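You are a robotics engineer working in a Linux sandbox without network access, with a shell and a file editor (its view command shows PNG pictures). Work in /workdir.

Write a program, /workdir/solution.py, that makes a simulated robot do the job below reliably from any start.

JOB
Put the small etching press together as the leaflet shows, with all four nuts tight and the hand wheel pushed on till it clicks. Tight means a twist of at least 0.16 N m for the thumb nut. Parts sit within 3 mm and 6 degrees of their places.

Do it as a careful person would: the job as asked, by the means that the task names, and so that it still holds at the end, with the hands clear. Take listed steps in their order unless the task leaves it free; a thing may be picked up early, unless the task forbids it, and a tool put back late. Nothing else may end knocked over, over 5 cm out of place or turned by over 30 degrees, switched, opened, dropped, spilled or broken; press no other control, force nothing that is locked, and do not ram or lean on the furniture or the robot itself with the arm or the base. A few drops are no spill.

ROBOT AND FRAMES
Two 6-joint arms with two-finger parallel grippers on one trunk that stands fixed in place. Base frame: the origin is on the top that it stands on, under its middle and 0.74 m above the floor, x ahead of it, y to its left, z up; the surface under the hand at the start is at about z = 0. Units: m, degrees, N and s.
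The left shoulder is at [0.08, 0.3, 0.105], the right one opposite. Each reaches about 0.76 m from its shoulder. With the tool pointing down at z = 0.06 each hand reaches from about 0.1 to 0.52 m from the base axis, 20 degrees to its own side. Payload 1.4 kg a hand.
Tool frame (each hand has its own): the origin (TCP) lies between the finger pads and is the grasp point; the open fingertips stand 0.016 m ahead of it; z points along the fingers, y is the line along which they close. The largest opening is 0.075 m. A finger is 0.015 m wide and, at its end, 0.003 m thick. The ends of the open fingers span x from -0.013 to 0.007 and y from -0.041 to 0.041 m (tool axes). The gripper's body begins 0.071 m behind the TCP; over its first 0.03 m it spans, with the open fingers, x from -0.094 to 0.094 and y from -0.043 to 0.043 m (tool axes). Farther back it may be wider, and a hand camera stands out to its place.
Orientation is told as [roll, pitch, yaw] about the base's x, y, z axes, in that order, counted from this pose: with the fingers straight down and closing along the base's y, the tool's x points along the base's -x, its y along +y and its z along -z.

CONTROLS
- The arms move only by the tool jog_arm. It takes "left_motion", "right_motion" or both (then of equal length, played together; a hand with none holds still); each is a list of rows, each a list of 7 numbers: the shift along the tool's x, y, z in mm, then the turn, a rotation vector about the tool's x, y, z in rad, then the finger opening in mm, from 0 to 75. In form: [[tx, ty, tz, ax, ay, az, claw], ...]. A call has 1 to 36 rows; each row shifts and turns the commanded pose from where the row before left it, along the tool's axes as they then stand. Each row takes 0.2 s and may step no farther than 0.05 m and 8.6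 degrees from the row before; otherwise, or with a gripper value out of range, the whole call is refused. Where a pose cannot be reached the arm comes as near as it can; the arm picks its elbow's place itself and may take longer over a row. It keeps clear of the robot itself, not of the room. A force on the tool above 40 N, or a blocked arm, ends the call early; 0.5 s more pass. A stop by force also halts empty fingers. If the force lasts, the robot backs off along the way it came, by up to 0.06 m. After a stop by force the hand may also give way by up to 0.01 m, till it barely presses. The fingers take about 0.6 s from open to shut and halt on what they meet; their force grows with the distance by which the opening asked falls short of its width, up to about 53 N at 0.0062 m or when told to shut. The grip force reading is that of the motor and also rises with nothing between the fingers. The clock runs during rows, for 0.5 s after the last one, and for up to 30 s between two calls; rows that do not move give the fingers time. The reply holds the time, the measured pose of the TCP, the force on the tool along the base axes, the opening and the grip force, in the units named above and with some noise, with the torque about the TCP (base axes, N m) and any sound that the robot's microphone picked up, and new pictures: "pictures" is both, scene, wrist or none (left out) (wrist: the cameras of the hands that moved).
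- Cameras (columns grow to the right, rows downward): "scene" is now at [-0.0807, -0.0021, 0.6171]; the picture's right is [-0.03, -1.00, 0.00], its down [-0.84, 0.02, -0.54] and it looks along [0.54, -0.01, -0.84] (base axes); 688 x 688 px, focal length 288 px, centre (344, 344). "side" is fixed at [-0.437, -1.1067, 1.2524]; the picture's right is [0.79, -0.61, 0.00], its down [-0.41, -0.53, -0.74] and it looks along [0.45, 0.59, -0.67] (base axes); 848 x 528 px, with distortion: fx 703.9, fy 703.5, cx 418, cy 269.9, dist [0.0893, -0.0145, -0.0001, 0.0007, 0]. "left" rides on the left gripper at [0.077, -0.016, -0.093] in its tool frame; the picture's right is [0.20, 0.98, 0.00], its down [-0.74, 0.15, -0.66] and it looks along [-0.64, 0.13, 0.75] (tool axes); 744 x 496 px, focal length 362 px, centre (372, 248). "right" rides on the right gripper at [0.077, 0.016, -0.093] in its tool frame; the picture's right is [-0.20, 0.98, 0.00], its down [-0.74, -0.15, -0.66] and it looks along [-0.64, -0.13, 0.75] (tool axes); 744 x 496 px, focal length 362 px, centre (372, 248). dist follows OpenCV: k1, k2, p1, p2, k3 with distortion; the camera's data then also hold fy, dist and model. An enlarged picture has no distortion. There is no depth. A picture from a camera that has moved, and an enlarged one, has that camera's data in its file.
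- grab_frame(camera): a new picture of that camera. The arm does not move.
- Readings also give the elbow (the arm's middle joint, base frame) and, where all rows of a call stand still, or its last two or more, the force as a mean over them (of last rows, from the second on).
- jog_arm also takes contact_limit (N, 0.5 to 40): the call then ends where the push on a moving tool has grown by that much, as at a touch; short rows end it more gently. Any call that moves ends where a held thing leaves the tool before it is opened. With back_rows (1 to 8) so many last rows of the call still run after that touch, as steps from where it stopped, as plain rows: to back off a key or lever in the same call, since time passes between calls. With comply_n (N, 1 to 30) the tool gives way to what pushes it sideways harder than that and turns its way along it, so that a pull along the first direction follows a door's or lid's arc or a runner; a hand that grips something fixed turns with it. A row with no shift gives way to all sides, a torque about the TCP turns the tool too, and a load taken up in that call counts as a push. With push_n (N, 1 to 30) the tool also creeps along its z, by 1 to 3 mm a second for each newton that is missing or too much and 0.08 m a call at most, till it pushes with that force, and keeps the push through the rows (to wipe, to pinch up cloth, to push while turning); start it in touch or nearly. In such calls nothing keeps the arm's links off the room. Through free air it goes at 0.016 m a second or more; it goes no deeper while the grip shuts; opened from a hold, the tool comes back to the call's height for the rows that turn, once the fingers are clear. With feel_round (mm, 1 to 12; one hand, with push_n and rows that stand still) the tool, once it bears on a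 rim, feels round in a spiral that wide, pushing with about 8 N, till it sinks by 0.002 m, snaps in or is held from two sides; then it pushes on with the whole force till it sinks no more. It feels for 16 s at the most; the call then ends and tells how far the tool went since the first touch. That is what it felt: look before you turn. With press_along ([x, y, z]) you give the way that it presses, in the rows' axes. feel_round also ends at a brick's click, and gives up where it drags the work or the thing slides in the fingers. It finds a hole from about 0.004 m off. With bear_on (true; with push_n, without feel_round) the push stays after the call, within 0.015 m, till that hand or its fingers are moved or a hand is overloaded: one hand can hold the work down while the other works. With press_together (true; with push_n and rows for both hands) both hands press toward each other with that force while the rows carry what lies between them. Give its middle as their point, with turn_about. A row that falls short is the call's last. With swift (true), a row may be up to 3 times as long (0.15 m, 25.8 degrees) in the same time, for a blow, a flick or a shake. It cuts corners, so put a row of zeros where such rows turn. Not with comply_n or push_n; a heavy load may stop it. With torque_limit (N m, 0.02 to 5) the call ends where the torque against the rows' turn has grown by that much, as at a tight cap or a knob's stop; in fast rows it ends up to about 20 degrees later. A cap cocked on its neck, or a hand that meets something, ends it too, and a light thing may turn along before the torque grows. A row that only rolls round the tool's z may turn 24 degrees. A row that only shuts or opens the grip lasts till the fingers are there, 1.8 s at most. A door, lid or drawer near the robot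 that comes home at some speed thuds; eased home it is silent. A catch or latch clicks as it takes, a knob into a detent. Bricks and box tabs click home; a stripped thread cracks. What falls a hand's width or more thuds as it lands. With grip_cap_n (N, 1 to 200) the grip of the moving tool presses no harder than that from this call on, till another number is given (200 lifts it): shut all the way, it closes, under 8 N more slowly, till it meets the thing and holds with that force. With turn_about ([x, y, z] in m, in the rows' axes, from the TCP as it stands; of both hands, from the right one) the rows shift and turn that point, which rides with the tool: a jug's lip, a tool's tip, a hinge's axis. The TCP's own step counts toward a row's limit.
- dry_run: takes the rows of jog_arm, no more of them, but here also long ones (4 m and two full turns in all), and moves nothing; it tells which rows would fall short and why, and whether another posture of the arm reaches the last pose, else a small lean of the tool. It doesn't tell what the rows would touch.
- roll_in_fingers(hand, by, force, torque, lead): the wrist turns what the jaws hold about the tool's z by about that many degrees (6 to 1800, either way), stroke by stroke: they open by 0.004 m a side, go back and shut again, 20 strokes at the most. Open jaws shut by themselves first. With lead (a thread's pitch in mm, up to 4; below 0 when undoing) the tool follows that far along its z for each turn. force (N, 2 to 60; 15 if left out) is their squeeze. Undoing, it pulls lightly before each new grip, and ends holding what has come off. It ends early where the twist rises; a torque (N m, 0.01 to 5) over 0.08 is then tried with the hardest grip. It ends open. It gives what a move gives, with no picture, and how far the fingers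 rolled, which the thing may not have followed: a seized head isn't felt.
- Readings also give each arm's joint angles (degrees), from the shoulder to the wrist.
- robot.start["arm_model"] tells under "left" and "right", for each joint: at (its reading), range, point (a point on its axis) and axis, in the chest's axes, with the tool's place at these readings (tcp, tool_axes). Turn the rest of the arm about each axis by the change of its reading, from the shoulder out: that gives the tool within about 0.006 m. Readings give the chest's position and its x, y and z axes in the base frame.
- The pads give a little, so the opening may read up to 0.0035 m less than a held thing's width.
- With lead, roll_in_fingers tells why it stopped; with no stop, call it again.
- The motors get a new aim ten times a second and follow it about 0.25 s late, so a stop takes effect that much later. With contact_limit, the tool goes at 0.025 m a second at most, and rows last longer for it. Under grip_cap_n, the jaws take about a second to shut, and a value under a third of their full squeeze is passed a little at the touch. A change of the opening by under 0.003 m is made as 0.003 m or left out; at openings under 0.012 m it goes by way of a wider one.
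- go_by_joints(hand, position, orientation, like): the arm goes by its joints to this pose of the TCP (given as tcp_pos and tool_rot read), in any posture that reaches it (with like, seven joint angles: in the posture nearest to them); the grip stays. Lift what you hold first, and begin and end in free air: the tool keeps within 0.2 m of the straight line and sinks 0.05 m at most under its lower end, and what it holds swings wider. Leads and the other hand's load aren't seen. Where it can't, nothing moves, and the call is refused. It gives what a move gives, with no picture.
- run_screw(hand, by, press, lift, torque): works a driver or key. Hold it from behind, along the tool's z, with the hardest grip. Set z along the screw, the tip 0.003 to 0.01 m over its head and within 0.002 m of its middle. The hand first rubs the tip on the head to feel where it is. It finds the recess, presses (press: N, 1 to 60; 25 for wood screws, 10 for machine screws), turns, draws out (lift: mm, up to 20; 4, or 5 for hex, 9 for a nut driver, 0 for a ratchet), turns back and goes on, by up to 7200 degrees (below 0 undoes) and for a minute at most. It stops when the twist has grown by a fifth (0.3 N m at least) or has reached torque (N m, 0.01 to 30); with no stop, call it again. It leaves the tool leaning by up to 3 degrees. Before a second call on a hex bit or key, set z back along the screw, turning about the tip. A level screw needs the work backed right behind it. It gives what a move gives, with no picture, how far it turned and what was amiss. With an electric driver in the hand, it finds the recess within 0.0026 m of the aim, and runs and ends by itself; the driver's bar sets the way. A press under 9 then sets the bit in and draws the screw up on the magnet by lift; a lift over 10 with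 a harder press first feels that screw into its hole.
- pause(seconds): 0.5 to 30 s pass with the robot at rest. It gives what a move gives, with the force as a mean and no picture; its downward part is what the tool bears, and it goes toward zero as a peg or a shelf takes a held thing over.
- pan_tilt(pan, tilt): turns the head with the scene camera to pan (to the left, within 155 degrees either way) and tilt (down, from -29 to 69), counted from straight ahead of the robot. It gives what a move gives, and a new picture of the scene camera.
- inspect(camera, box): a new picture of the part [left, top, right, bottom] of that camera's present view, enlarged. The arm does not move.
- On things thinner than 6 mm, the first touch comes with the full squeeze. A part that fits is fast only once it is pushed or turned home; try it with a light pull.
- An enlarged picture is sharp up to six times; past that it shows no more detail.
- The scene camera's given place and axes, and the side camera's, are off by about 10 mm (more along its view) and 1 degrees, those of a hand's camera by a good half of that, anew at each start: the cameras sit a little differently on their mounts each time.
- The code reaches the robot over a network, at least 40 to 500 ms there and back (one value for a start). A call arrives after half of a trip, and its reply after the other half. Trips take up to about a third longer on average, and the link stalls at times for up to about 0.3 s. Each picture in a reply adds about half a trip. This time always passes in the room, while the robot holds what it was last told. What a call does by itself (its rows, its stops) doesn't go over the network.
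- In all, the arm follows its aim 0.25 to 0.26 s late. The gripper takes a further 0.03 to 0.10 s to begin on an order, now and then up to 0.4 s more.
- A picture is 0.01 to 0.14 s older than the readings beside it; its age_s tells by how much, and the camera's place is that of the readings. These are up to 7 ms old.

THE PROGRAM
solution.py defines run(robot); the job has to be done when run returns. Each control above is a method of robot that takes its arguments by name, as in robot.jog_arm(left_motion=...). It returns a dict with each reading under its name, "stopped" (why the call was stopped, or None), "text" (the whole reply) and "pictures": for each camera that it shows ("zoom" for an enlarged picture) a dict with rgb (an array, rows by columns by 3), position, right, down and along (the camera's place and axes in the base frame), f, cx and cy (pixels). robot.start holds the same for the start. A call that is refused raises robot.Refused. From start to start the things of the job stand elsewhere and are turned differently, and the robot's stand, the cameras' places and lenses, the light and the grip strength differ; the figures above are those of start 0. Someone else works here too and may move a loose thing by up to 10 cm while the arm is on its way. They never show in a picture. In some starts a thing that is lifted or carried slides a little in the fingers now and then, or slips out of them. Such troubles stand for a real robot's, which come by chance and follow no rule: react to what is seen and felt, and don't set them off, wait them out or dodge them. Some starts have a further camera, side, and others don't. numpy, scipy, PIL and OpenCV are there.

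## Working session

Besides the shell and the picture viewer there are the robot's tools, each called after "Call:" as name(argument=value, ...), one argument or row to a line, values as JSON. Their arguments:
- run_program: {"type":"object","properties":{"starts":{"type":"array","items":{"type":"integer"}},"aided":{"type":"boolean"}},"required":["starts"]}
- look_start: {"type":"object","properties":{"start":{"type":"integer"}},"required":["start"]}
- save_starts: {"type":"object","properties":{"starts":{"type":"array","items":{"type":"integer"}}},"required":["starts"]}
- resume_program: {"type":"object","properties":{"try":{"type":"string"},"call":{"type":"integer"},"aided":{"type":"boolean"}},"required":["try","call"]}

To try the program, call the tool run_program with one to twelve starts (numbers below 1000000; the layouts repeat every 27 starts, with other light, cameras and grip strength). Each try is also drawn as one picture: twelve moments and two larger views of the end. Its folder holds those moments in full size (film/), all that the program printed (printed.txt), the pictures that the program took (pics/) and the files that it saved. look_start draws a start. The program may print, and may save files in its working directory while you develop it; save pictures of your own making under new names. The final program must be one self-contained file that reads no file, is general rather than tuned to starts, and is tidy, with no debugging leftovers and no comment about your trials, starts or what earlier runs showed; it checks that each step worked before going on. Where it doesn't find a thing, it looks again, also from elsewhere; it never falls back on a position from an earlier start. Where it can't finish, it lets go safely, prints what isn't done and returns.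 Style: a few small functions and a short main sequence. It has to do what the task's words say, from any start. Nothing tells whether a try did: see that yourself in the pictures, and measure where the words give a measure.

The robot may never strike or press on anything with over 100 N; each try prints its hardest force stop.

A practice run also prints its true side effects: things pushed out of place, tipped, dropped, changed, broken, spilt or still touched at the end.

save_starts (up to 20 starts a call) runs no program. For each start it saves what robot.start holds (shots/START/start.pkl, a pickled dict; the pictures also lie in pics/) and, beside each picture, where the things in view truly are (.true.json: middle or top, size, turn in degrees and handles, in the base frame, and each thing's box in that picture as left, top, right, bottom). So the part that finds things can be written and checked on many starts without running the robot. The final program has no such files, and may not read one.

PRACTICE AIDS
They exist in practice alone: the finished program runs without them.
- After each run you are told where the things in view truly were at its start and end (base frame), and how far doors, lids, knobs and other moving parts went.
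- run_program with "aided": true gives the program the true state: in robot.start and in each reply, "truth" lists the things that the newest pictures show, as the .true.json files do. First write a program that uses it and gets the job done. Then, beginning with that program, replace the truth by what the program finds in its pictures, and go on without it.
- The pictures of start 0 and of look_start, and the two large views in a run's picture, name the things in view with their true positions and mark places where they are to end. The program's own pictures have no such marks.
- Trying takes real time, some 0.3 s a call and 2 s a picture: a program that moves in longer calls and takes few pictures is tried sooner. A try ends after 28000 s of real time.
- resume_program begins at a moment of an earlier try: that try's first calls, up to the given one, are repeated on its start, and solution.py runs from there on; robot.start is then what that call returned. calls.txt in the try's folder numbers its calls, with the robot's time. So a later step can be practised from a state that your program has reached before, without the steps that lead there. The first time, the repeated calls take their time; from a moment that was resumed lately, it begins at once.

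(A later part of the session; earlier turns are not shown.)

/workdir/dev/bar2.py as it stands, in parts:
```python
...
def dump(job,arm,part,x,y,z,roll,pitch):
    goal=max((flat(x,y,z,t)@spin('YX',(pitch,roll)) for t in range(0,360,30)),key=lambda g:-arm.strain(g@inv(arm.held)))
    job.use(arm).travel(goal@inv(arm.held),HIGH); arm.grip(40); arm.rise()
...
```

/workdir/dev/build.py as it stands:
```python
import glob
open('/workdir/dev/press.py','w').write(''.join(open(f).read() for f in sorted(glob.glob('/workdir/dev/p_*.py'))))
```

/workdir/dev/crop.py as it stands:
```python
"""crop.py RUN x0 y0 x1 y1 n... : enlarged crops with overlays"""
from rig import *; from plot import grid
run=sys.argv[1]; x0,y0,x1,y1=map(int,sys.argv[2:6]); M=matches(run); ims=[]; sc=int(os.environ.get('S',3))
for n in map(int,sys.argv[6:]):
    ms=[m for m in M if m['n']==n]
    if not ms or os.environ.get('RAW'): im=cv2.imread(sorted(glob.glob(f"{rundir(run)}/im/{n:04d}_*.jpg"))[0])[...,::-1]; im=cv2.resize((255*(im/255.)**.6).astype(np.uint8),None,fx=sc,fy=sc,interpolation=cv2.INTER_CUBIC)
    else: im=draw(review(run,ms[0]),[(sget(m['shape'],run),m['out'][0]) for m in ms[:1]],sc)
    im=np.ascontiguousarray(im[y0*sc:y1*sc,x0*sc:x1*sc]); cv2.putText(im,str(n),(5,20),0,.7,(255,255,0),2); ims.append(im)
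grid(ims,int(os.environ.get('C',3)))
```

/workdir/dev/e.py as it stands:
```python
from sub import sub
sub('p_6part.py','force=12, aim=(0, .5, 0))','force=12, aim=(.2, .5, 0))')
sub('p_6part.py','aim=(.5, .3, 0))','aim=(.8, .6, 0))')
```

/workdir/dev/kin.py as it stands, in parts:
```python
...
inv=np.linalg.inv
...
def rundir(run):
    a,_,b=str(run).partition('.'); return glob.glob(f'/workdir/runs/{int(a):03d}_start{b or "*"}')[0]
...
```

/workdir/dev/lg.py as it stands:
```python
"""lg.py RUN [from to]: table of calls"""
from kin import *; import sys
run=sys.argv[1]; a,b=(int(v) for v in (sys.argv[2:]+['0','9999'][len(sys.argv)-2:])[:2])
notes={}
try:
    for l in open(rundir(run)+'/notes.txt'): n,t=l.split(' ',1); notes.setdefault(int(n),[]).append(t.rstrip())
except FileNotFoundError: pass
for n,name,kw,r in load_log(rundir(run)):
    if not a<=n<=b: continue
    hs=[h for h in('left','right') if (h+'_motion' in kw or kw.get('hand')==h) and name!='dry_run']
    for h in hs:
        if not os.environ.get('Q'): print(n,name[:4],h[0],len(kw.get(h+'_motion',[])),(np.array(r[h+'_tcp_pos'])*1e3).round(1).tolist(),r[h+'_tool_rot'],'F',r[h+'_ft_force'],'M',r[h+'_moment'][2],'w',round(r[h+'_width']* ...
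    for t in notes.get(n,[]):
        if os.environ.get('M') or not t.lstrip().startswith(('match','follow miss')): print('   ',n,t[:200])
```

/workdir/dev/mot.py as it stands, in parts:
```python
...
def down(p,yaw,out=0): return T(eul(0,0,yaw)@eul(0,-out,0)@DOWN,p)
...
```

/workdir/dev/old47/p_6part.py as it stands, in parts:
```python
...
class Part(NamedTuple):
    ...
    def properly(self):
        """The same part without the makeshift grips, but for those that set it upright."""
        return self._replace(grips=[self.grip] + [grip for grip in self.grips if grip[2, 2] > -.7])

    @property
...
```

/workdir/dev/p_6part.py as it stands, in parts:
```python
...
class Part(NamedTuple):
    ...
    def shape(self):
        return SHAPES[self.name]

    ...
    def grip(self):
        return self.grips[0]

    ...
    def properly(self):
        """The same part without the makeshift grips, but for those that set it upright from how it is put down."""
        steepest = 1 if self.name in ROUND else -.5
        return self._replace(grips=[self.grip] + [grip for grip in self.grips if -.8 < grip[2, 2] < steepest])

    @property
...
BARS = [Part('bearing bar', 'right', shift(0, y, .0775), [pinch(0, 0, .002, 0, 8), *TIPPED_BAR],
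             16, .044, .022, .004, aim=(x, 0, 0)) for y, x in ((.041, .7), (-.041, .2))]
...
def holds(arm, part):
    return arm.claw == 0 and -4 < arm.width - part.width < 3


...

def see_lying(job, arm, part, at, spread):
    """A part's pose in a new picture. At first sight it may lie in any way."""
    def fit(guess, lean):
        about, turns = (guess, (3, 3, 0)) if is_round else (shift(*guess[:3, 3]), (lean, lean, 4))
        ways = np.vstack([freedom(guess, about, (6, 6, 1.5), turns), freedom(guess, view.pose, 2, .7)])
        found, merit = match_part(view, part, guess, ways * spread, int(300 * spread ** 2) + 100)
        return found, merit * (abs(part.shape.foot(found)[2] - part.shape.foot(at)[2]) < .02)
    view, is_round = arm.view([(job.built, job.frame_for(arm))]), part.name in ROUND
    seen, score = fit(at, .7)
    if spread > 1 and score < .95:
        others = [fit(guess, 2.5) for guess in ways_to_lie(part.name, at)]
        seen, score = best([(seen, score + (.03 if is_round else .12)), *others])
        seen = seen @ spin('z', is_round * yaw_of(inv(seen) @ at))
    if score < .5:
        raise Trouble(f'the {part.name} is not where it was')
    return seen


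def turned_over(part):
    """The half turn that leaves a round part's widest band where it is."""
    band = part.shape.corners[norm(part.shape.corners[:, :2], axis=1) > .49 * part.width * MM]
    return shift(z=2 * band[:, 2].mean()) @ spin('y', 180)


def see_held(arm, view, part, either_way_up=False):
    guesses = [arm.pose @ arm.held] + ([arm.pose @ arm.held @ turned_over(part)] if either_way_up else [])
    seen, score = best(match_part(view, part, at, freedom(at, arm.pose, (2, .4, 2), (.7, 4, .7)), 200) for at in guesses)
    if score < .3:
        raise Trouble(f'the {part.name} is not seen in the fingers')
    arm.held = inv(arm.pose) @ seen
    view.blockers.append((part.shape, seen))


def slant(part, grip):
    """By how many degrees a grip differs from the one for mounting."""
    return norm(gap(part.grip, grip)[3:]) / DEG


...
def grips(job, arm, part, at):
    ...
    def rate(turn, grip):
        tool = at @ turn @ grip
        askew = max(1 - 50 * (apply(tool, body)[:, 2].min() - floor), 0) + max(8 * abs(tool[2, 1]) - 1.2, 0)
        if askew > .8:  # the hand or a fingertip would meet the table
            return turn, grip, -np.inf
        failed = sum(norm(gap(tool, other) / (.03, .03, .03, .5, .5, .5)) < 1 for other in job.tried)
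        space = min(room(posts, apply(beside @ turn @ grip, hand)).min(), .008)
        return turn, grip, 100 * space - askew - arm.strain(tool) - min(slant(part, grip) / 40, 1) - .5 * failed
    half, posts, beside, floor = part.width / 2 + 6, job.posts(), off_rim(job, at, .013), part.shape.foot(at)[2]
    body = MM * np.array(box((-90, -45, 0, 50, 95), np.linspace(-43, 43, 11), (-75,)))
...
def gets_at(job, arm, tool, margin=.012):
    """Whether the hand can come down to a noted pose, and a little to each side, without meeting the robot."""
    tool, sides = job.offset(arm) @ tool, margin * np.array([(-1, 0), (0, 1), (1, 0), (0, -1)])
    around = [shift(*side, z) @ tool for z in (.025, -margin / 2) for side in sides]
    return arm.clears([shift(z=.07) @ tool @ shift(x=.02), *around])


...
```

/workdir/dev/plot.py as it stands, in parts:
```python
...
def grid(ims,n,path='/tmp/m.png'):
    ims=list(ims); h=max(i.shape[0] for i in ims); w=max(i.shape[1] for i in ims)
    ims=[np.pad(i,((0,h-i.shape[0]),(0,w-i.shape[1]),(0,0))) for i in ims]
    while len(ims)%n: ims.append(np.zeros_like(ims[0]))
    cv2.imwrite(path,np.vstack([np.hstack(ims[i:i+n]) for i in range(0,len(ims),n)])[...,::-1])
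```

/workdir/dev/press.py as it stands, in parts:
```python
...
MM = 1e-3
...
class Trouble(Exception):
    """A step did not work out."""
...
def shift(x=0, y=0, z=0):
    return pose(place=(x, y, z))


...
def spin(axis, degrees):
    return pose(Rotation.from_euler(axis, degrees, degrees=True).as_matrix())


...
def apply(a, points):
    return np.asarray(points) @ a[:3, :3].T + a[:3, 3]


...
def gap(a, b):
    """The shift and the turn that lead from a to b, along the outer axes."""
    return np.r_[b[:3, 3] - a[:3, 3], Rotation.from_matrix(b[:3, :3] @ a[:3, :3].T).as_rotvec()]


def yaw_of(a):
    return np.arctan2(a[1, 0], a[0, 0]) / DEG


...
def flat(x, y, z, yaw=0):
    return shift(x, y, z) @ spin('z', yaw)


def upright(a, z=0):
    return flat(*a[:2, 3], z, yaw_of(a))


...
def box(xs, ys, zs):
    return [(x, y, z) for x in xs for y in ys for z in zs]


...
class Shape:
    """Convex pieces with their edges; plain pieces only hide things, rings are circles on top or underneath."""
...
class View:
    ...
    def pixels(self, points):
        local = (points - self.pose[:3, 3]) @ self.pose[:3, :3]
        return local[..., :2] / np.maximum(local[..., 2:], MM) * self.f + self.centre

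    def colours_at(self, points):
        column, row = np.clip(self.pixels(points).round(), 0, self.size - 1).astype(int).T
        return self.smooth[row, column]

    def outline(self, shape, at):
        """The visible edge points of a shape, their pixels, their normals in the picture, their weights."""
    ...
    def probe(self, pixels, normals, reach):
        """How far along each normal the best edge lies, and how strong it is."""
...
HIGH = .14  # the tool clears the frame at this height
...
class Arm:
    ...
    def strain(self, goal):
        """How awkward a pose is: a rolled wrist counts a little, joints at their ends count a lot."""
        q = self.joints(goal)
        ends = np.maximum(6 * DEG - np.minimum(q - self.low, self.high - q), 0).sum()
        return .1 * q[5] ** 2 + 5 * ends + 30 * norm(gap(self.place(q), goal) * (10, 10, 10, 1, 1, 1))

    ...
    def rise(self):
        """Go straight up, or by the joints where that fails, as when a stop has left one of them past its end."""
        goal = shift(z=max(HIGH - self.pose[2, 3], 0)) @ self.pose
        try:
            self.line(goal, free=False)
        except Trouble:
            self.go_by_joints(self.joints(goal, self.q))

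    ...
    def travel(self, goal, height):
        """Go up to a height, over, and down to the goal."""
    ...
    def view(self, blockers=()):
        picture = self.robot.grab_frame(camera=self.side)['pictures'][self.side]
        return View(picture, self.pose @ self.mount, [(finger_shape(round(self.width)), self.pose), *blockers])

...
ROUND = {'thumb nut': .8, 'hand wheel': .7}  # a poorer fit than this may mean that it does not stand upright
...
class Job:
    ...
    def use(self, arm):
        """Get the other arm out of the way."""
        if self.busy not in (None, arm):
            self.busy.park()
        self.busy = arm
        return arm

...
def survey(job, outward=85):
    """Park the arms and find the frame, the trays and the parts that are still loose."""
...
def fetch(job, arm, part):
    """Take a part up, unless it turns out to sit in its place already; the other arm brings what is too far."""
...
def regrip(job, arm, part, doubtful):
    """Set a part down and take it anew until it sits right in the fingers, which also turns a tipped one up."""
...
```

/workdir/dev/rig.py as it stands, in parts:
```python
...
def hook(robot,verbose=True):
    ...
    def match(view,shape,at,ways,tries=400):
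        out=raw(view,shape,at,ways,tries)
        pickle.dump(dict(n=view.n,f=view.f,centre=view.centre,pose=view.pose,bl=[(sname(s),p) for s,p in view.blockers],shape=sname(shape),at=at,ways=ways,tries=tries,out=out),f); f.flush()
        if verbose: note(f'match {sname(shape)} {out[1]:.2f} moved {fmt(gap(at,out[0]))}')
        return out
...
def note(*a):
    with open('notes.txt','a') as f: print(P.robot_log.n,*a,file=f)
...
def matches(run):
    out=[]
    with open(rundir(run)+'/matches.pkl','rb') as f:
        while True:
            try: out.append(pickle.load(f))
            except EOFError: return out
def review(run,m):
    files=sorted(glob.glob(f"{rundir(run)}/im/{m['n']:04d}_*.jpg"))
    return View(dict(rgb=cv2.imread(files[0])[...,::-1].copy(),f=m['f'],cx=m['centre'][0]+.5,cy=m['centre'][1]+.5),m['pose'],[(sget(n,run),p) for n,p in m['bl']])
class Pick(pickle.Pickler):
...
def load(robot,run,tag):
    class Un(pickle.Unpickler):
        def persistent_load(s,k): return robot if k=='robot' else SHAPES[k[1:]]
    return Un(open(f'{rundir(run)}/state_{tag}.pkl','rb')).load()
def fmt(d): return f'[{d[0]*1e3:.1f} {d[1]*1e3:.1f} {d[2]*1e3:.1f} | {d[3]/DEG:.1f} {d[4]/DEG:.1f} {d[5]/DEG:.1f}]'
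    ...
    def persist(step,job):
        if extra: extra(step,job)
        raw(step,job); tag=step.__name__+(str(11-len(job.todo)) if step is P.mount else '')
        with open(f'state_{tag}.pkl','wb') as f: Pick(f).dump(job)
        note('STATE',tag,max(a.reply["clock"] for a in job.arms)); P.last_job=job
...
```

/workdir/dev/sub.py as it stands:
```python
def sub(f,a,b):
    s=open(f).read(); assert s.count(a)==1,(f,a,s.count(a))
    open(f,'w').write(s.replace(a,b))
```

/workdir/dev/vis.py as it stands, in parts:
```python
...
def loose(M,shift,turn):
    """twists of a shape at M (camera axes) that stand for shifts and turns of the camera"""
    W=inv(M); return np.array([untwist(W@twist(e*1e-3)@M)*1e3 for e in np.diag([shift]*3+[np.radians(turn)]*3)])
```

View /tmp/m.png

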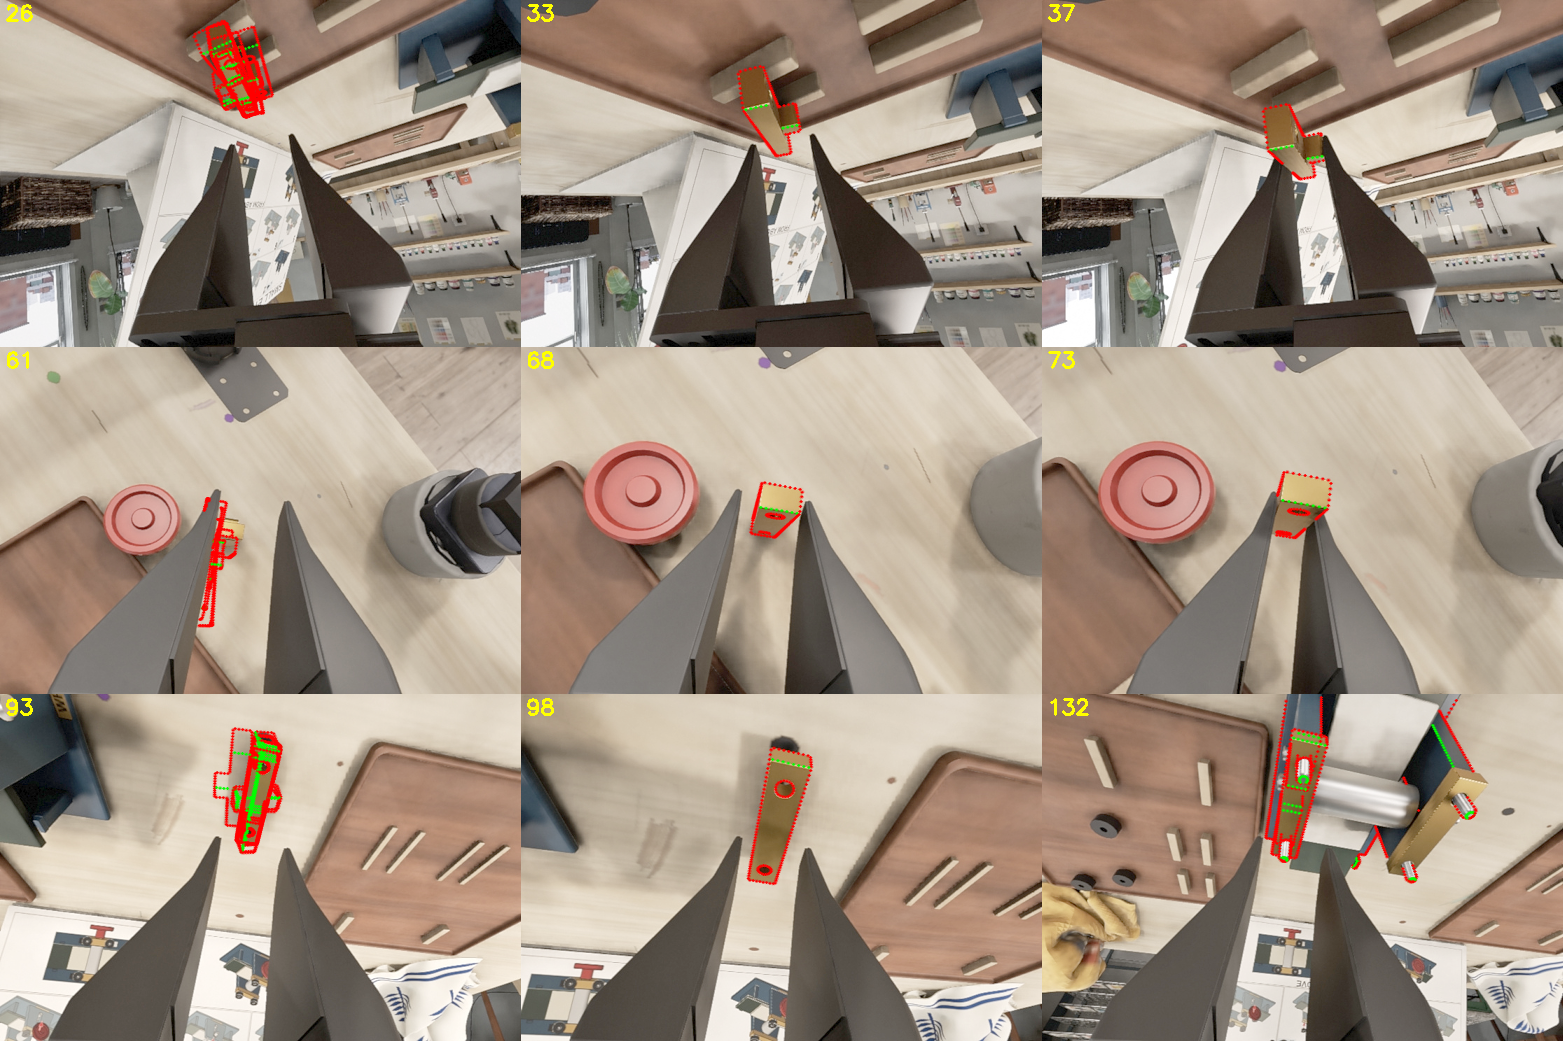

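```bash
cd /workdir/dev; RAW=1 S=3 C=3 python3 crop.py 49.151 270 30 470 300 98 107 112
```

```text
(no output)
```

View /tmp/m.png

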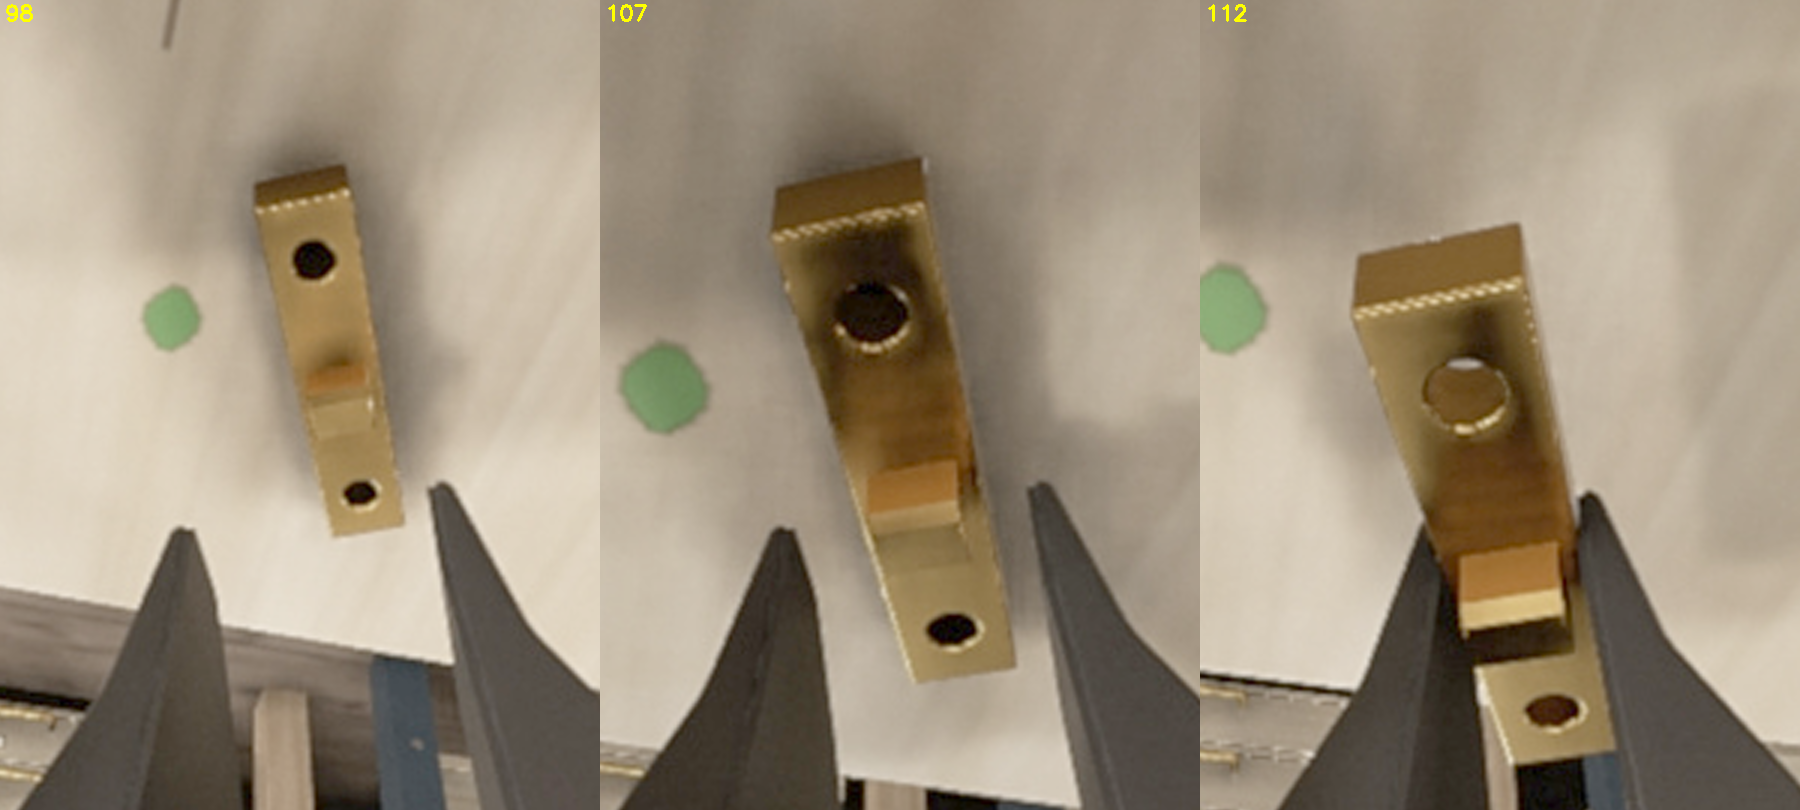

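```bash
cd /workdir/dev; cat > bt4.py <<'E'
from rig import *
import re
T=Shape([box((-4.9,4.9),(-5.7,5.7),(-7,0))+box((-2.9,2.9),(-5.7,5.7),(-9,))],[box((-37,37),(-8,8),(0,9.8))],step=1)
over=shift(z=.0098)@spin('y',180)
def ev(view,at):
    pts,pix,nor,w=view.outline(T,at)
    if len(pts)<8: return -1,-1
    off,st=view.probe(pix,nor,2)
    return round(float(np.average((st>.25),weights=w)),2),round(float(np.average(np.minimum(st,1),weights=w)),2)
for run in sys.argv[1:]:
    M=matches(run); tags={}
    for l in open(rundir(run)+'/notes.txt'):
        k=re.match(r'(\d+) (SIZE|HELD|SEAT)',l)
        if k: tags[int(k[1])]=k[2]
    out=[]; done=set()
    for m in M:
        if m['shape']=='bearing bar' and m['n'] in tags and m['n'] not in done and m['out'][0][2,2]>.9:
            done.add(m['n']); out.append(f"{tags[m['n']][:2]}{m['n']} {ev(review(run,m),m['out'][0]@over)}")
    print(run,' '.join(out),flush=True)
E
python3 bt4.py 49.151 48.151 47.135 47.138 47.150 47.151 47.155 47.158 43.108 43.110 43.112 43.115 43.122 41.95 41.96 41.97 41.98 41.99 41.104 37.20 37.21 37.22
```

```text
49.151 SI21 (0.37, 0.22) SI26 (0.59, 0.56) SI58 (0.22, 0.23) SI98 (0.79, 0.45) HE112 (0.8, 0.75)
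48.151 SI21 (0.21, 0.18) SI26 (0.63, 0.6) SI61 (-1, -1) SI93 (0.0, 0.05) HE102 (0.37, 0.34) SE132 (0.13, 0.17)
47.135 SI336 (0.08, 0.12) HE354 (0.26, 0.23) SI377 (0.02, 0.1) HE388 (0.38, 0.35) SE413 (0.17, 0.24) SI419 (0.24, 0.15) HE433 (0.57, 0.41) SE454 (0.15, 0.15)
47.138 SI374 (0.12, 0.14) HE383 (0.52, 0.38) SE420 (0.22, 0.24) SI426 (0.13, 0.17) HE438 (0.53, 0.37) SE457 (0.25, 0.3)
47.150 SI282 (0.07, 0.15) HE296 (0.23, 0.27) SE321 (0.15, 0.22) SI327 (0.04, 0.15) HE339 (0.24, 0.31) SE372 (0.22, 0.23)
47.151 SI326 (0.0, 0.03) HE342 (0.31, 0.33) SI365 (0.17, 0.2) HE378 (0.37, 0.34) SE397 (0.0, 0.04) SI410 (0.0, 0.04)
47.155 SI304 (0.17, 0.15) HE322 (0.4, 0.36) SI345 (0.24, 0.27) HE354 (0.55, 0.44) SE373 (0.2, 0.26) SI386 (0.22, 0.29) HE397 (0.36, 0.33) SI420 (0.2, 0.25) HE429 (0.55, 0.43) SE449 (0.25, 0.3)
47.158 SI293 (0.1, 0.15) HE302 (0.5, 0.33) SE324 (0.25, 0.24) SI330 (0.0, 0.08) HE339 (0.45, 0.34) SE356 (0.17, 0.22)
43.108 SI255 (0.41, 0.44) HE269 (0.24, 0.18) SE290 (0.18, 0.24) SI296 (0.38, 0.4) HE308 (0.24, 0.27) SE329 (0.35, 0.36)
43.110 SI269 (0.43, 0.49) HE278 (0.41, 0.41) SE297 (0.22, 0.15) SI303 (0.49, 0.46) HE312 (0.29, 0.24) SE350 (0.2, 0.14)
43.112 SI246 (0.13, 0.22) HE257 (0.45, 0.34) SE274 (0.31, 0.33) SI280 (0.13, 0.2) HE292 (0.59, 0.37) SE309 (0.26, 0.31)
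43.115 SI257 (0.04, 0.12) HE266 (0.34, 0.33) SE283 (0.24, 0.28) SI289 (0.02, 0.11) HE300 (0.31, 0.33) SE317 (0.25, 0.28)
43.122 SI402 (0.38, 0.42) HE411 (0.13, 0.15) SI434 (0.24, 0.23) HE443 (0.59, 0.31) SE468 (0.25, 0.33) SI482 (0.43, 0.47) HE492 (0.13, 0.14) SI515 (0.15, 0.17) HE524 (0.46, 0.36) SE543 (0.27, 0.34)
41.95 SI418 (0.3, 0.33) HE430 (0.07, 0.14) SI529 (0.49, 0.41) HE541 (0.42, 0.34) SE567 (0.29, 0.37) SI581 (0.49, 0.43) HE590 (0.33, 0.28) SI612 (0.26, 0.17) HE621 (0.46, 0.34) SE642 (0.22, 0.26)
41.96 SI233 (0.35, 0.23) HE247 (0.23, 0.28) SE290 (0.2, 0.28) SI296 (0.31, 0.3) HE308 (0.26, 0.31) SE333 (0.45, 0.35)
41.97 SI301 (0.15, 0.22) HE311 (0.36, 0.19) SI411 (0.31, 0.34) HE420 (0.29, 0.34) SE443 (0.24, 0.27) SI456 (0.13, 0.17) SI487 (0.17, 0.2) HE498 (0.27, 0.22) SI598 (0.12, 0.18) HE609 (0.33, 0.34) SE628 (0.0, 0.08)
41.98 SI292 (0.31, 0.24) HE302 (0.45, 0.32) SE327 (0.26, 0.21) SI333 (0.0, 0.08) HE342 (0.52, 0.36) SE363 (0.13, 0.19)
41.99 SI422 (0.34, 0.39) HE431 (0.22, 0.22) SE462 (0.26, 0.28) SI468 (0.12, 0.19) HE479 (0.18, 0.19) SE517 (0.24, 0.27)
41.104 SI307 (0.18, 0.24) HE317 (0.43, 0.27) SE336 (0.45, 0.4) SI342 (0.24, 0.29) HE351 (0.3, 0.23) SE368 (0.33, 0.38)
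37.20 HE299 (0.41, 0.28) HE329 (0.27, 0.36) SE348 (0.24, 0.29) HE371 (0.72, 0.38) HE401 (0.38, 0.4) SE457 (0.33, 0.37)
37.21 HE325 (0.57, 0.35) SE347 (0.28, 0.32) HE363 (0.61, 0.38) SE384 (0.34, 0.36)
37.22 HE388 (0.4, 0.36) SE407 (0.17, 0.23) HE427 (0.39, 0.29) SE446 (0.31, 0.27)
```

```bash
cd /workdir/dev; cat > bt4.py <<'E'
from rig import *
import re
over=shift(z=.0098)@spin('y',180)
def ev(view,at):
    line=apply(at,MM*np.array(box(np.arange(-12,12.1,.5),(-2,0,2),(-4,)))); 
    px=view.pixels(line).reshape(-1,3,2); c=cv2.remap(view.smooth,np.float32(px),None,cv2.INTER_LINEAR).mean(1)
    c=np.sqrt(c); d=norm(c[3:]-c[:-3],axis=1); d2=norm(c[6:]-2*c[3:-3]+c[:-6],axis=1)
    return round(float(d2.max()),2)
R={'SI':[],'HE':[],'SE':[],'ST':[]}
for run in sys.argv[1:]:
    M=matches(run); tags={}
    for l in open(rundir(run)+'/notes.txt'):
        k=re.match(r'(\d+) (SIZE|HELD|SEAT|STEER)',l)
        if k: tags[int(k[1])]=k[2]
    done=set()
    for m in M:
        if m['shape']=='bearing bar' and m['n'] in tags and m['n'] not in done and m['out'][0][2,2]>.9 and (m['out'][0][2,3]<.03 or tags[m['n']]!='STEER'):
            done.add(m['n']); R[tags[m['n']][:2]].append((ev(review(run,m),m['out'][0]@over),run,m['n']))
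for k,v in R.items(): print(k,len(v),sorted(v)[::-1][:10],np.median([x[0] for x in v]))
E
python3 bt4.py 49.151 47.135 47.138 47.150 47.151 47.155 47.158 43.108 43.110 43.112 43.115 43.122 41.95 41.96 41.97 41.98 41.99 41.104 37.20 37.21 37.22
```

```text
SI 49 [(3.49, '49.151', 58), (2.6, '49.151', 98), (0.61, '49.151', 26), (0.54, '41.95', 529), (0.5, '43.110', 303), (0.48, '49.151', 21), (0.45, '41.97', 598), (0.42, '47.155', 345), (0.42, '41.99', 422), (0.39, '47.151', 365)] 0.19
HE 52 [(11.81, '49.151', 112), (4.6, '47.151', 342), (4.3, '47.135', 354), (3.67, '37.20', 371), (3.65, '47.158', 339), (3.38, '47.135', 433), (3.09, '43.115', 266), (2.98, '47.155', 322), (2.8, '37.20', 299), (2.51, '41.104', 317)] 0.79
SE 39 [(0.81, '43.110', 350), (0.75, '41.104', 368), (0.55, '47.150', 372), (0.54, '41.95', 642), (0.52, '37.21', 384), (0.52, '37.21', 347), (0.46, '47.138', 457), (0.46, '37.20', 348), (0.44, '47.150', 321), (0.43, '41.97', 628)] 0.34
ST 148 [(3.8, '47.151', 415), (3.61, '49.151', 103), (3.6, '49.151', 105), (3.59, '49.151', 101), (3.29, '49.151', 107), (2.96, '47.151', 337), (2.05, '47.151', 335), (2.02, '47.151', 333), (1.51, '37.22', 422), (1.29, '47.151', 417)] 0.445
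```

```bash
cd /workdir/dev; cat > ed.py <<'E'
from sub import sub
sub('p_6part.py','''        """The same part without the makeshift grips, but for those that set it upright from how it is put down."""
        steepest = 1 if self.name in ROUND else -.5
        return self._replace(grips=[self.grip] + [grip for grip in self.grips if -.8 < grip[2, 2] < steepest])
''','''        """The same part without the makeshift grips, but for those that set it upright."""
        return self._replace(grips=[self.grip] + [grip for grip in self.grips if grip[2, 2] > -.8])
''')
sub('p_6part.py','''        return turn, grip, 100 * space - askew - arm.strain(tool) - min(slant(part, grip) / 40, 1) - .5 * failed
''','''        makeshift = min(slant(part, grip) / 40, 1) + max(grip[2, 2] + .5, 0)
        return turn, grip, 100 * space - askew - arm.strain(tool) - makeshift - .5 * failed
''')
sub('p_6part.py','''        raise Trouble(f'the {part.name} is not where it was')
    return seen


def turned_over(part):
    """The half turn that leaves a round part's widest band where it is."""
    band = part.shape.corners[norm(part.shape.corners[:, :2], axis=1) > .49 * part.width * MM]
    return shift(z=2 * band[:, 2].mean()) @ spin('y', 180)
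''','''        raise Trouble(f'the {part.name} is not where it was')
    if spread > 1 and part.name == 'bearing bar' and abs(seen[2, 2]) > .8 and tongue_shows(view, seen) == (seen[2, 2] > 0):
        return seen @ turned_over(part)
    return seen
''')
sub('p_6part.py','''def see_lying(job''','''def turned_over(part):
    """The half turn that leaves a part's widest band where it is."""
    band = part.shape.corners[norm(part.shape.corners[:, :2], axis=1) > .49 * part.width * MM]
    return shift(z=2 * band[:, 2].mean()) @ spin('y', 180)


def tongue_shows(view, bar):
    """Whether sharp edges cross the middle of a bearing bar's upper face."""
    points = MM * np.array(box(np.arange(-12, 12.1, .5), (-2, 0, 2), (5 + 9 * np.sign(bar[2, 2]),)))
    line = np.sqrt(view.colours_at(apply(bar, points)).reshape(-1, 3, 3).mean(1))
    note('TONGUE', round(float(norm(line[6:] - 2 * line[3:-3] + line[:-6], axis=1).max()), 2))
    return norm(line[6:] - 2 * line[3:-3] + line[:-6], axis=1).max() > 1.3


def see_lying(job''')
E
python3 ed.py && python3 build.py; cat > bt4.py <<'E'
from rig import *
import re
R=[]; last=[]
P.note=lambda *a:last.append(a[1])
for f in sorted(glob.glob('/workdir/runs/04[1-9]_*/notes.txt')+glob.glob('/workdir/runs/03[4-7]_*/notes.txt')):
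    run=re.sub(r'.*runs/0(\d+)_start(\d+).*',r'\1.\2',f)
    try: M=[m for m in matches(run) if m['shape']=='bearing bar' and m['tries']>1000 and m['f']<400]
    except Exception as e: continue
    done=set()
    for m in M:
        if m['n'] not in done and m['out'][1]>.75 and m['out'][0][2,2]>.9 and m['out'][0][2,3]<.04:
            done.add(m['n']); P.tongue_shows(review(run,m),m['out'][0]); R.append((last[-1],run,m['n']))
print(len(R),sorted(R)[::-1][:12])
E
python3 bt4.py
```

```text
73 [(2.85, '49.151', 98), (2.01, '49.151', 21), (1.69, '34.43', 523), (1.18, '34.43', 437), (0.97, '41.95', 529), (0.93, '41.97', 598), (0.87, '37.21', 316), (0.72, '48.151', 21), (0.61, '37.21', 353), (0.51, '37.20', 392), (0.5, '41.95', 612), (0.49, '47.151', 365)]
```

```bash
cd /workdir/dev; python3 - <<'E'
from rig import *; from plot import grid
ims=[]
for run,n in (('49.151',21),('34.43',523),('34.43',437),('41.95',529),('41.97',598),('37.21',316)):
    m=[m for m in matches(run) if m['n']==n and m['shape']=='bearing bar'][0]; v=review(run,m); u=v.pixels(m['out'][0][:3,3]).astype(int); print(run,n,round(m['out'][1],2))
    ims.append(cv2.resize(np.pad(v.rgb,((100,100),(100,100),(0,0)))[u[1]:u[1]+200,u[0]+60:u[0]+140],None,fx=3,fy=3,interpolation=cv2.INTER_CUBIC))
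grid(ims,6)
E
```

```text
49.151 21 0.52
34.43 523 0.8
34.43 437 0.87
41.95 529 0.92
41.97 598 0.94
37.21 316 0.96
```

View /tmp/m.png

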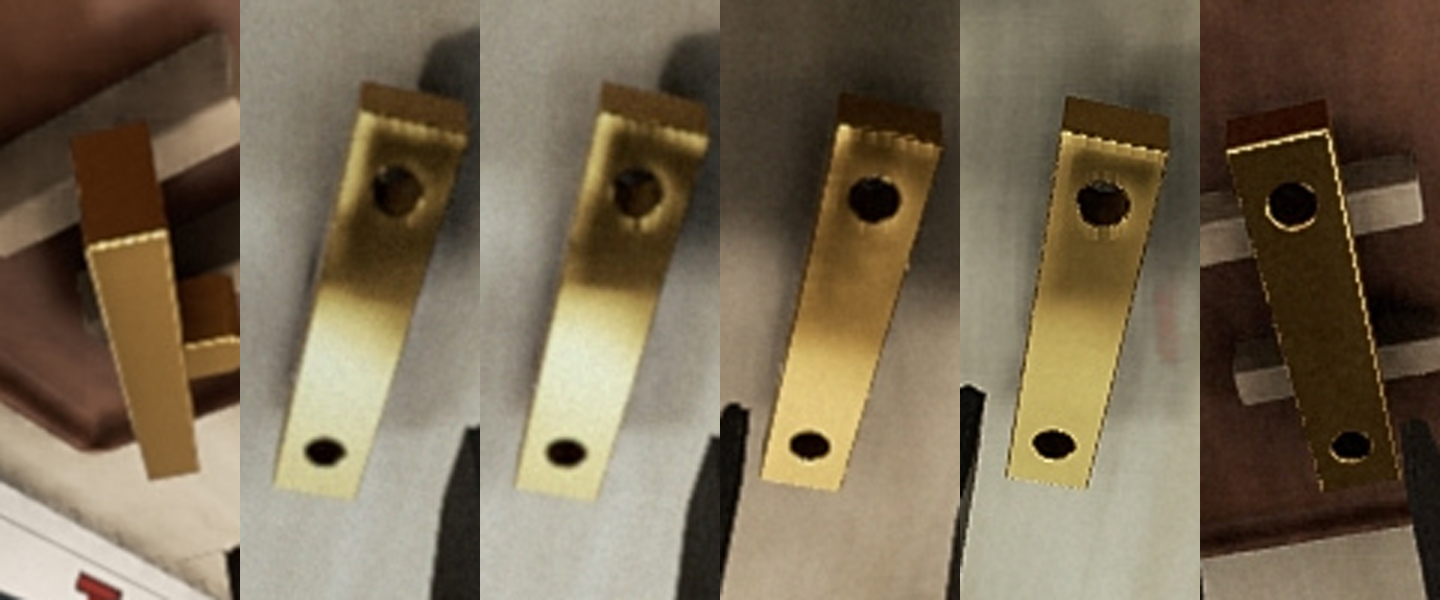

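```bash
cd /workdir/dev; cat > bt4.py <<'E'
from rig import *
import re
if not os.path.exists('/tmp/lines.pkl'):
  R=[]
  for f in sorted(glob.glob('/workdir/runs/04[1-9]_*/notes.txt')+glob.glob('/workdir/runs/03[2-7]_*/notes.txt')+glob.glob('/workdir/runs/05*_*/notes.txt')):
    run=re.sub(r'.*runs/0(\d+)_start(\d+).*',r'\1.\2',f)
    try: M=[m for m in matches(run) if m['shape']=='bearing bar' and m['f']<400 and 'im' and glob.glob(f"{rundir(run)}/im/{m['n']:04d}_[lr]*")]
    except Exception as e: continue
    done=set()
    for m in M:
        at=m['out'][0]; d=norm(m['pose'][:3,3]-at[:3,3])
        if m['n'] not in done and m['out'][1]>.75 and abs(at[2,2])>.9 and at[2,3]<.04 and d>.115:
            done.add(m['n'])
            if run in('49.151','48.151') and m['n']<90: continue
            pts=MM*np.array(box(np.arange(-12,12.1,.5),(-2,0,2),(5+9*np.sign(at[2,2]),)))
            R.append((run,m['n'],d,review(run,m).colours_at(apply(at,pts)).reshape(-1,3,3).mean(1)))
  pickle.dump(R,open('/tmp/lines.pkl','wb'))
R=pickle.load(open('/tmp/lines.pkl','rb'))
def d2(a,k): return a[2*k:]-2*a[k:-k]+a[:-2*k]
def d1(a,k): return a[k:]-a[:-k]
hue=lambda c:np.log((c[:,0]+5)/(c[:,1]+5))
F={'sq3':lambda c:norm(d2(np.sqrt(c),3),axis=1).max(),'sq2':lambda c:norm(d2(np.sqrt(c),2),axis=1).max(),'hue d1':lambda c:np.abs(d1(hue(c),3)).max(),'hue d2':lambda c:np.abs(d2(hue(c),3)).max(),
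 'both':lambda c:min(d1(np.log(c[:,1]+5),3).max(),-d1(np.log(c[:,1]+5),3).min())}
for k,f in F.items():
  for lo,hi in ((.15,1),(.115,.15)):
    v=sorted([(round(float(f(c)),2),r,n) for r,n,d,c in R if lo<d<hi])[::-1]; print(k,lo,len(v),'POS',[x[0] for x in v if x[1]=='49.151'],'NEG',[x for x in v if x[1]!='49.151'][:3])
E
python3 bt4.py
```

```text
sq3 0.15 185 POS [3.85, 2.85] NEG [(2.6, '37.24', 323), (2.22, '47.158', 335), (1.69, '34.43', 523)]
sq3 0.115 193 POS [12.63, 3.86, 3.64, 3.38] NEG [(5.04, '47.151', 415), (4.88, '47.135', 354), (4.13, '47.151', 342)]
sq2 0.15 185 POS [3.1, 1.87] NEG [(2.56, '37.24', 323), (1.57, '47.158', 335), (1.22, '34.43', 523)]
sq2 0.115 193 POS [7.95, 2.91, 2.7, 2.13] NEG [(3.56, '47.151', 415), (2.71, '47.135', 354), (2.69, '47.135', 433)]
hue d1 0.15 185 POS [0.18, 0.14] NEG [(0.16, '37.24', 323), (0.13, '37.23', 330), (0.08, '43.112', 287)]
hue d1 0.115 193 POS [0.29, 0.2, 0.19, 0.19] NEG [(0.18, '37.23', 298), (0.15, '37.24', 327), (0.15, '34.41', 283)]
hue d2 0.15 185 POS [0.16, 0.09] NEG [(0.11, '37.24', 323), (0.09, '37.23', 330), (0.09, '37.21', 319)]
hue d2 0.115 193 POS [0.4, 0.2, 0.17, 0.17] NEG [(0.18, '37.23', 298), (0.18, '37.21', 363), (0.17, '37.24', 327)]
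both 0.15 185 POS [0.22, 0.21] NEG [(0.07, '37.21', 316), (0.06, '37.21', 319), (0.05, '43.110', 306)]
both 0.115 193 POS [1.57, 0.21, 0.15, 0.12] NEG [(0.14, '37.23', 335), (0.13, '37.20', 299), (0.11, '41.97', 311)]
```

```bash
cd /workdir/dev; cat > ed.py <<'E'
from sub import sub
sub('p_6part.py','''    """Whether sharp edges cross the middle of a bearing bar's upper face."""
    points = MM * np.array(box(np.arange(-12, 12.1, .5), (-2, 0, 2), (5 + 9 * np.sign(bar[2, 2]),)))
    line = np.sqrt(view.colours_at(apply(bar, points)).reshape(-1, 3, 3).mean(1))
    note('TONGUE', round(float(norm(line[6:] - 2 * line[3:-3] + line[:-6], axis=1).max()), 2))
    return norm(line[6:] - 2 * line[3:-3] + line[:-6], axis=1).max() > 1.3
''','''    """Whether the middle of a bearing bar's upper face gets sharply both brighter and darker along its length."""
    points = MM * np.array(box(np.arange(-12, 12.1, .5), (-2, 0, 2), (5 + 9 * np.sign(bar[2, 2]),)))
    line = np.log(view.colours_at(apply(bar, points))[:, 1].reshape(-1, 3).mean(1) + 5)
    steps = line[3:] - line[:-3]
    note('TONGUE', round(float(min(steps.max(), -steps.min())), 2))
    return min(steps.max(), -steps.min()) > .13
''')
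E
python3 ed.py && python3 build.py; cat > bar2.py <<'E'
"""dev: lays a bar down in odd ways, then lets the program set it upright"""
import sys; sys.path.insert(0,'/workdir/dev')
from rig import *; from bar1 import revive; from flip1 import state
def right_it(job):
    part=job.todo[0]; arm=getattr(job,part.side); still=holds(arm,part)
    if still or fetch(job,arm,part): regrip(job,arm,part,still)
    print('  held',fmt(gap(inv(part.grip),arm.held)),'call',job.robot.n); job.tried=[]
def dump(job,arm,part,x,y,z,roll,pitch):
    goals=sorted((flat(x,y,z,t)@spin('YX',(pitch,roll)) for t in range(0,360,30)),key=lambda g:arm.strain(g@inv(arm.held)))
    goal=next(g for g in goals if gets_at(job,arm,g@inv(arm.held)))
    job.use(arm).travel(goal@inv(arm.held),HIGH); arm.grip(40); arm.rise()
def run(robot):
    robot=hook(robot); job=load(robot,'49.151','dumped0'); job.todo[0]=part=BARS[1]; arm=job.right
    for k,how in enumerate([None,(.31,-.27,.035,48,0),(.38,-.17,.04,-48,10),(.39,-.03,.045,15,25),(.3,-.27,.03,0,20)]):
        try:
            if how: dump(job,arm,part,*how); survey(job)
            print(how,'noted',[(a[:3,3]*1e3).round().tolist()+[round(yaw_of(a))] for a in job.loose[part.name]],'call',robot.n); job.tried=[]
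            persist(right_it,job)
        except Trouble as e: print('FAILED',e); break
    persist(clear_hands,job)
E
cp bar2.py ../solution.py; grep -n "" ../runs/049_start151/calls.txt | sed -n '1,3p;518,524p' | cut -c1-80; wc -l ../runs/049_start151/calls.txt
```

```text
1:1 1.5 s jog_arm
2:2 4.1 s jog_arm
3:3 4.4 s grab_frame
518:518 928.8 s pan_tilt
519:519 929.1 s inspect
520:520 929.5 s inspect
521:521 929.9 s inspect
522:522 936.9 s jog_arm
523:523 937.2 s dry_run
524:524 942.6 s jog_arm
558 ../runs/049_start151/calls.txt
```

Call:
resume_program(
  try="049_start151",
  call=521,
)

```text
start 151: the program ran to its end; ended at 2032 s after 444 calls; force stops 0; side effects: ep bar1 on the floor; picture: runs/050_start151/film.png
truly, at the start (base frame, m): press frame middle [0.333, 0.134, 0.05], turned 9.0 degrees; lower roller middle [0.328, 0.388, 0.019], turned -89.0 degrees; bed plate middle [0.446, 0.46, 0.016], turned -89.0 degrees; felt pad middle [0.295, -0.04, 0.015], turned -90.0 degrees; top roller middle [0.317, 0.462, 0.019], turned -89.0 degrees; bearing bar middle [0.375, -0.02, 0.016], turned -90.0 degrees; bearing bar middle [0.44, -0.02, 0.016], turned -90.0 degrees; thumb nut middle [0.457, -0.267, 0.007], turned -61.0 degrees; thumb nut middle [0.361, -0.097, 0.012], turned -123.0 degrees; thumb nut middle [0.445, -0.105, 0.012], turned -90.0 degrees; thumb nut middle [0.468, -0.159, 0.012], turned -170.0 degrees; hand wheel middle [0.219, -0.165, 0.015], turned -156.0 degrees; roller tray middle [0.371, 0.459, 0.007], turned -89.0 degrees; press leaflet middle [0.611, 0.213, 0.133], turned -90.0 degrees; yellow t-shirt middle [0.603, -0.221, 0.032], its own corners (two of the hem, then the upper outer ends) [[0.524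, -0.225, 0.001], [0.596, -0.217, 0.001], [0.652, -0.319, 0.001], [0.548, -0.144, 0.001]], the middle of its top edge [0.687, -0.243, 0.005], 21% lying open; fittings tray middle [0.365, -0.08, 0.008], turned -90.0 degrees
truly, at the end (base frame, m): press frame middle [0.249, 0.1, 0.05], turned -178.0 degrees; lower roller middle [0.249, 0.1, 0.025], turned -178.0 degrees; bed plate middle [0.248, 0.1, 0.042], turned -179.0 degrees; felt pad middle [0.25, 0.099, 0.047], turned 1.0 degrees; top roller middle [0.249, 0.109, 0.062], turned -178.0 degrees; bearing bar middle [0.248, 0.141, 0.078], turned 2.0 degrees; bearing bar middle [0.239, -0.483, -0.73], turned -115.0 degrees; thumb nut middle [0.457, -0.267, 0.007], turned -61.0 degrees; thumb nut middle [0.364, -0.1, 0.012], turned -122.0 degrees; thumb nut middle [0.449, -0.106, 0.012], turned -89.0 degrees; thumb nut middle [0.473, -0.16, 0.012], turned -168.0 degrees; hand wheel middle [0.219, -0.165, 0.015], turned -156.0 degrees; roller tray middle [0.371, 0.459, 0.007], turned -89.0 degrees
None noted [[256.0, -317.0, 16.0, 118]] call 0
the bearing bar is not where it was; looking again
the bearing bar is not where it was; looking again
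the bearing bar is not where it was; looking again
the bearing bar is not where it was; looking again
the bearing bar is not where it was; looking again
the bearing bar is not where it was; looking again
the bearing bar is not where it was; looking again
the bearing bar is not where it was; looking again
FAILED the bearing bar is not where it was
```

```bash
cd /workdir/dev; Q=1 python3 lg.py 50.151 0 200 | cut -c1-130 | head -70
```

```text
    5 TONGUE 0.31
    5 SIZE bearing bar [250.1 -334.1 7.9 | 153.2 -91.8 -1.6] tilt 178 slant 0
    10 TONGUE 0.58
    10 SIZE bearing bar [249.8 -331.5 6.7 | 152.8 -92.6 -0.8] tilt 179 slant 134
    13 STEER [-5.8 -3.4 6.8 | 0.2 1.3 0.2]
    15 STEER [-2.2 -0.3 0.1 | 0.7 0.3 0.6]
    17 STEER [-1.4 -0.7 -1.2 | 0.8 0.3 0.5]
    19 STEER [-0.7 -0.6 -3.0 | 0.2 -0.2 -0.5]
    21 STEER [-0.4 0.4 1.5 | 0.7 0.4 0.7]
    23 GRASP bearing bar [-0.5 0.3 2.9 | 0.5 0.7 0.2]
    26 HELD [-1.3 -0.3 0.6 | 0.4 0.6 0.4]
    30 PUT [272.0 -427.6 37.0 | 35.2 84.9 -35.2]
    34 LOWER [-2.4 -1.9 -3.5 | -1.0 0.9 -0.2]
    45 SIZE bearing bar [192.7 -488.1 16.2 | -101.5 28.8 -39.3] tilt 102 slant 94
    49 TROUBLE the bearing bar is not where it was
    63 SURVEY [269.3 104.5 0.0 | 0.0 0.0 2.0] [35.1 11.3 0.0 | 0.0 0.0 0.0] 2 {'hand wheel': [[238.0, -160.0]], 'thumb nut': [[386
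    69 SURVEY [269.3 104.5 0.0 | 0.0 0.0 2.0] [35.1 11.3 0.0 | 0.0 0.0 0.0] 2 {'hand wheel': [[238.0, -160.0]], 'thumb nut': [[386
    75 SURVEY [269.3 104.5 0.0 | 0.0 0.0 2.0] [35.2 11.3 0.0 | 0.0 0.0 0.0] 2 {'hand wheel': [[238.0, -160.0]], 'thumb nut': [[386
    81 SURVEY [269.3 104.5 0.0 | 0.0 0.0 2.0] [35.1 11.3 0.0 | 0.0 0.0 0.0] 2 {'hand wheel': [[238.0, -160.0]], 'thumb nut': [[386
    98 TROUBLE the bearing bar is not where it was
    112 SURVEY [269.3 104.5 0.0 | 0.0 0.0 2.0] [35.1 11.3 0.0 | 0.0 0.0 0.0] 2 {'hand wheel': [[238.0, -160.0]], 'thumb nut': [[47
    118 SURVEY [269.3 104.5 0.0 | 0.0 0.0 2.0] [35.1 11.3 0.0 | 0.0 0.0 0.0] 2 {'hand wheel': [[238.0, -160.0]], 'thumb nut': [[38
    124 SURVEY [269.3 104.5 0.0 | 0.0 0.0 2.0] [35.1 11.3 0.0 | 0.0 0.0 0.0] 2 {'hand wheel': [[238.0, -160.0]], 'thumb nut': [[38
    130 SURVEY [269.3 104.5 0.0 | 0.0 0.0 2.0] [35.1 11.3 0.0 | 0.0 0.0 0.0] 2 {'hand wheel': [[238.0, -160.0]], 'thumb nut': [[38
    147 TROUBLE the bearing bar is not where it was
    161 SURVEY [269.3 104.5 0.0 | 0.0 0.0 2.0] [35.1 11.3 0.0 | 0.0 0.0 0.0] 2 {'hand wheel': [[238.0, -160.0]], 'thumb nut': [[38
    167 SURVEY [269.3 104.5 0.0 | 0.0 0.0 2.0] [35.1 11.3 0.0 | 0.0 0.0 0.0] 2 {'hand wheel': [[238.0, -160.0]], 'thumb nut': [[38
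    173 SURVEY [269.3 104.5 0.0 | 0.0 0.0 2.0] [35.1 11.3 0.0 | 0.0 0.0 0.0] 2 {'hand wheel': [[238.0, -160.0]], 'thumb nut': [[38
    179 SURVEY [269.3 104.5 0.0 | 0.0 0.0 2.0] [35.2 11.3 0.0 | 0.0 0.0 0.0] 2 {'hand wheel': [[238.0, -160.0]], 'thumb nut': [[38
    193 SIZE bearing bar [507.2 -183.5 33.4 | 43.1 -19.4 122.4] tilt 38 slant 0
    199 SIZE bearing bar [486.4 -171.1 28.7 | 56.6 99.0 108.4] tilt 91 slant 46
```

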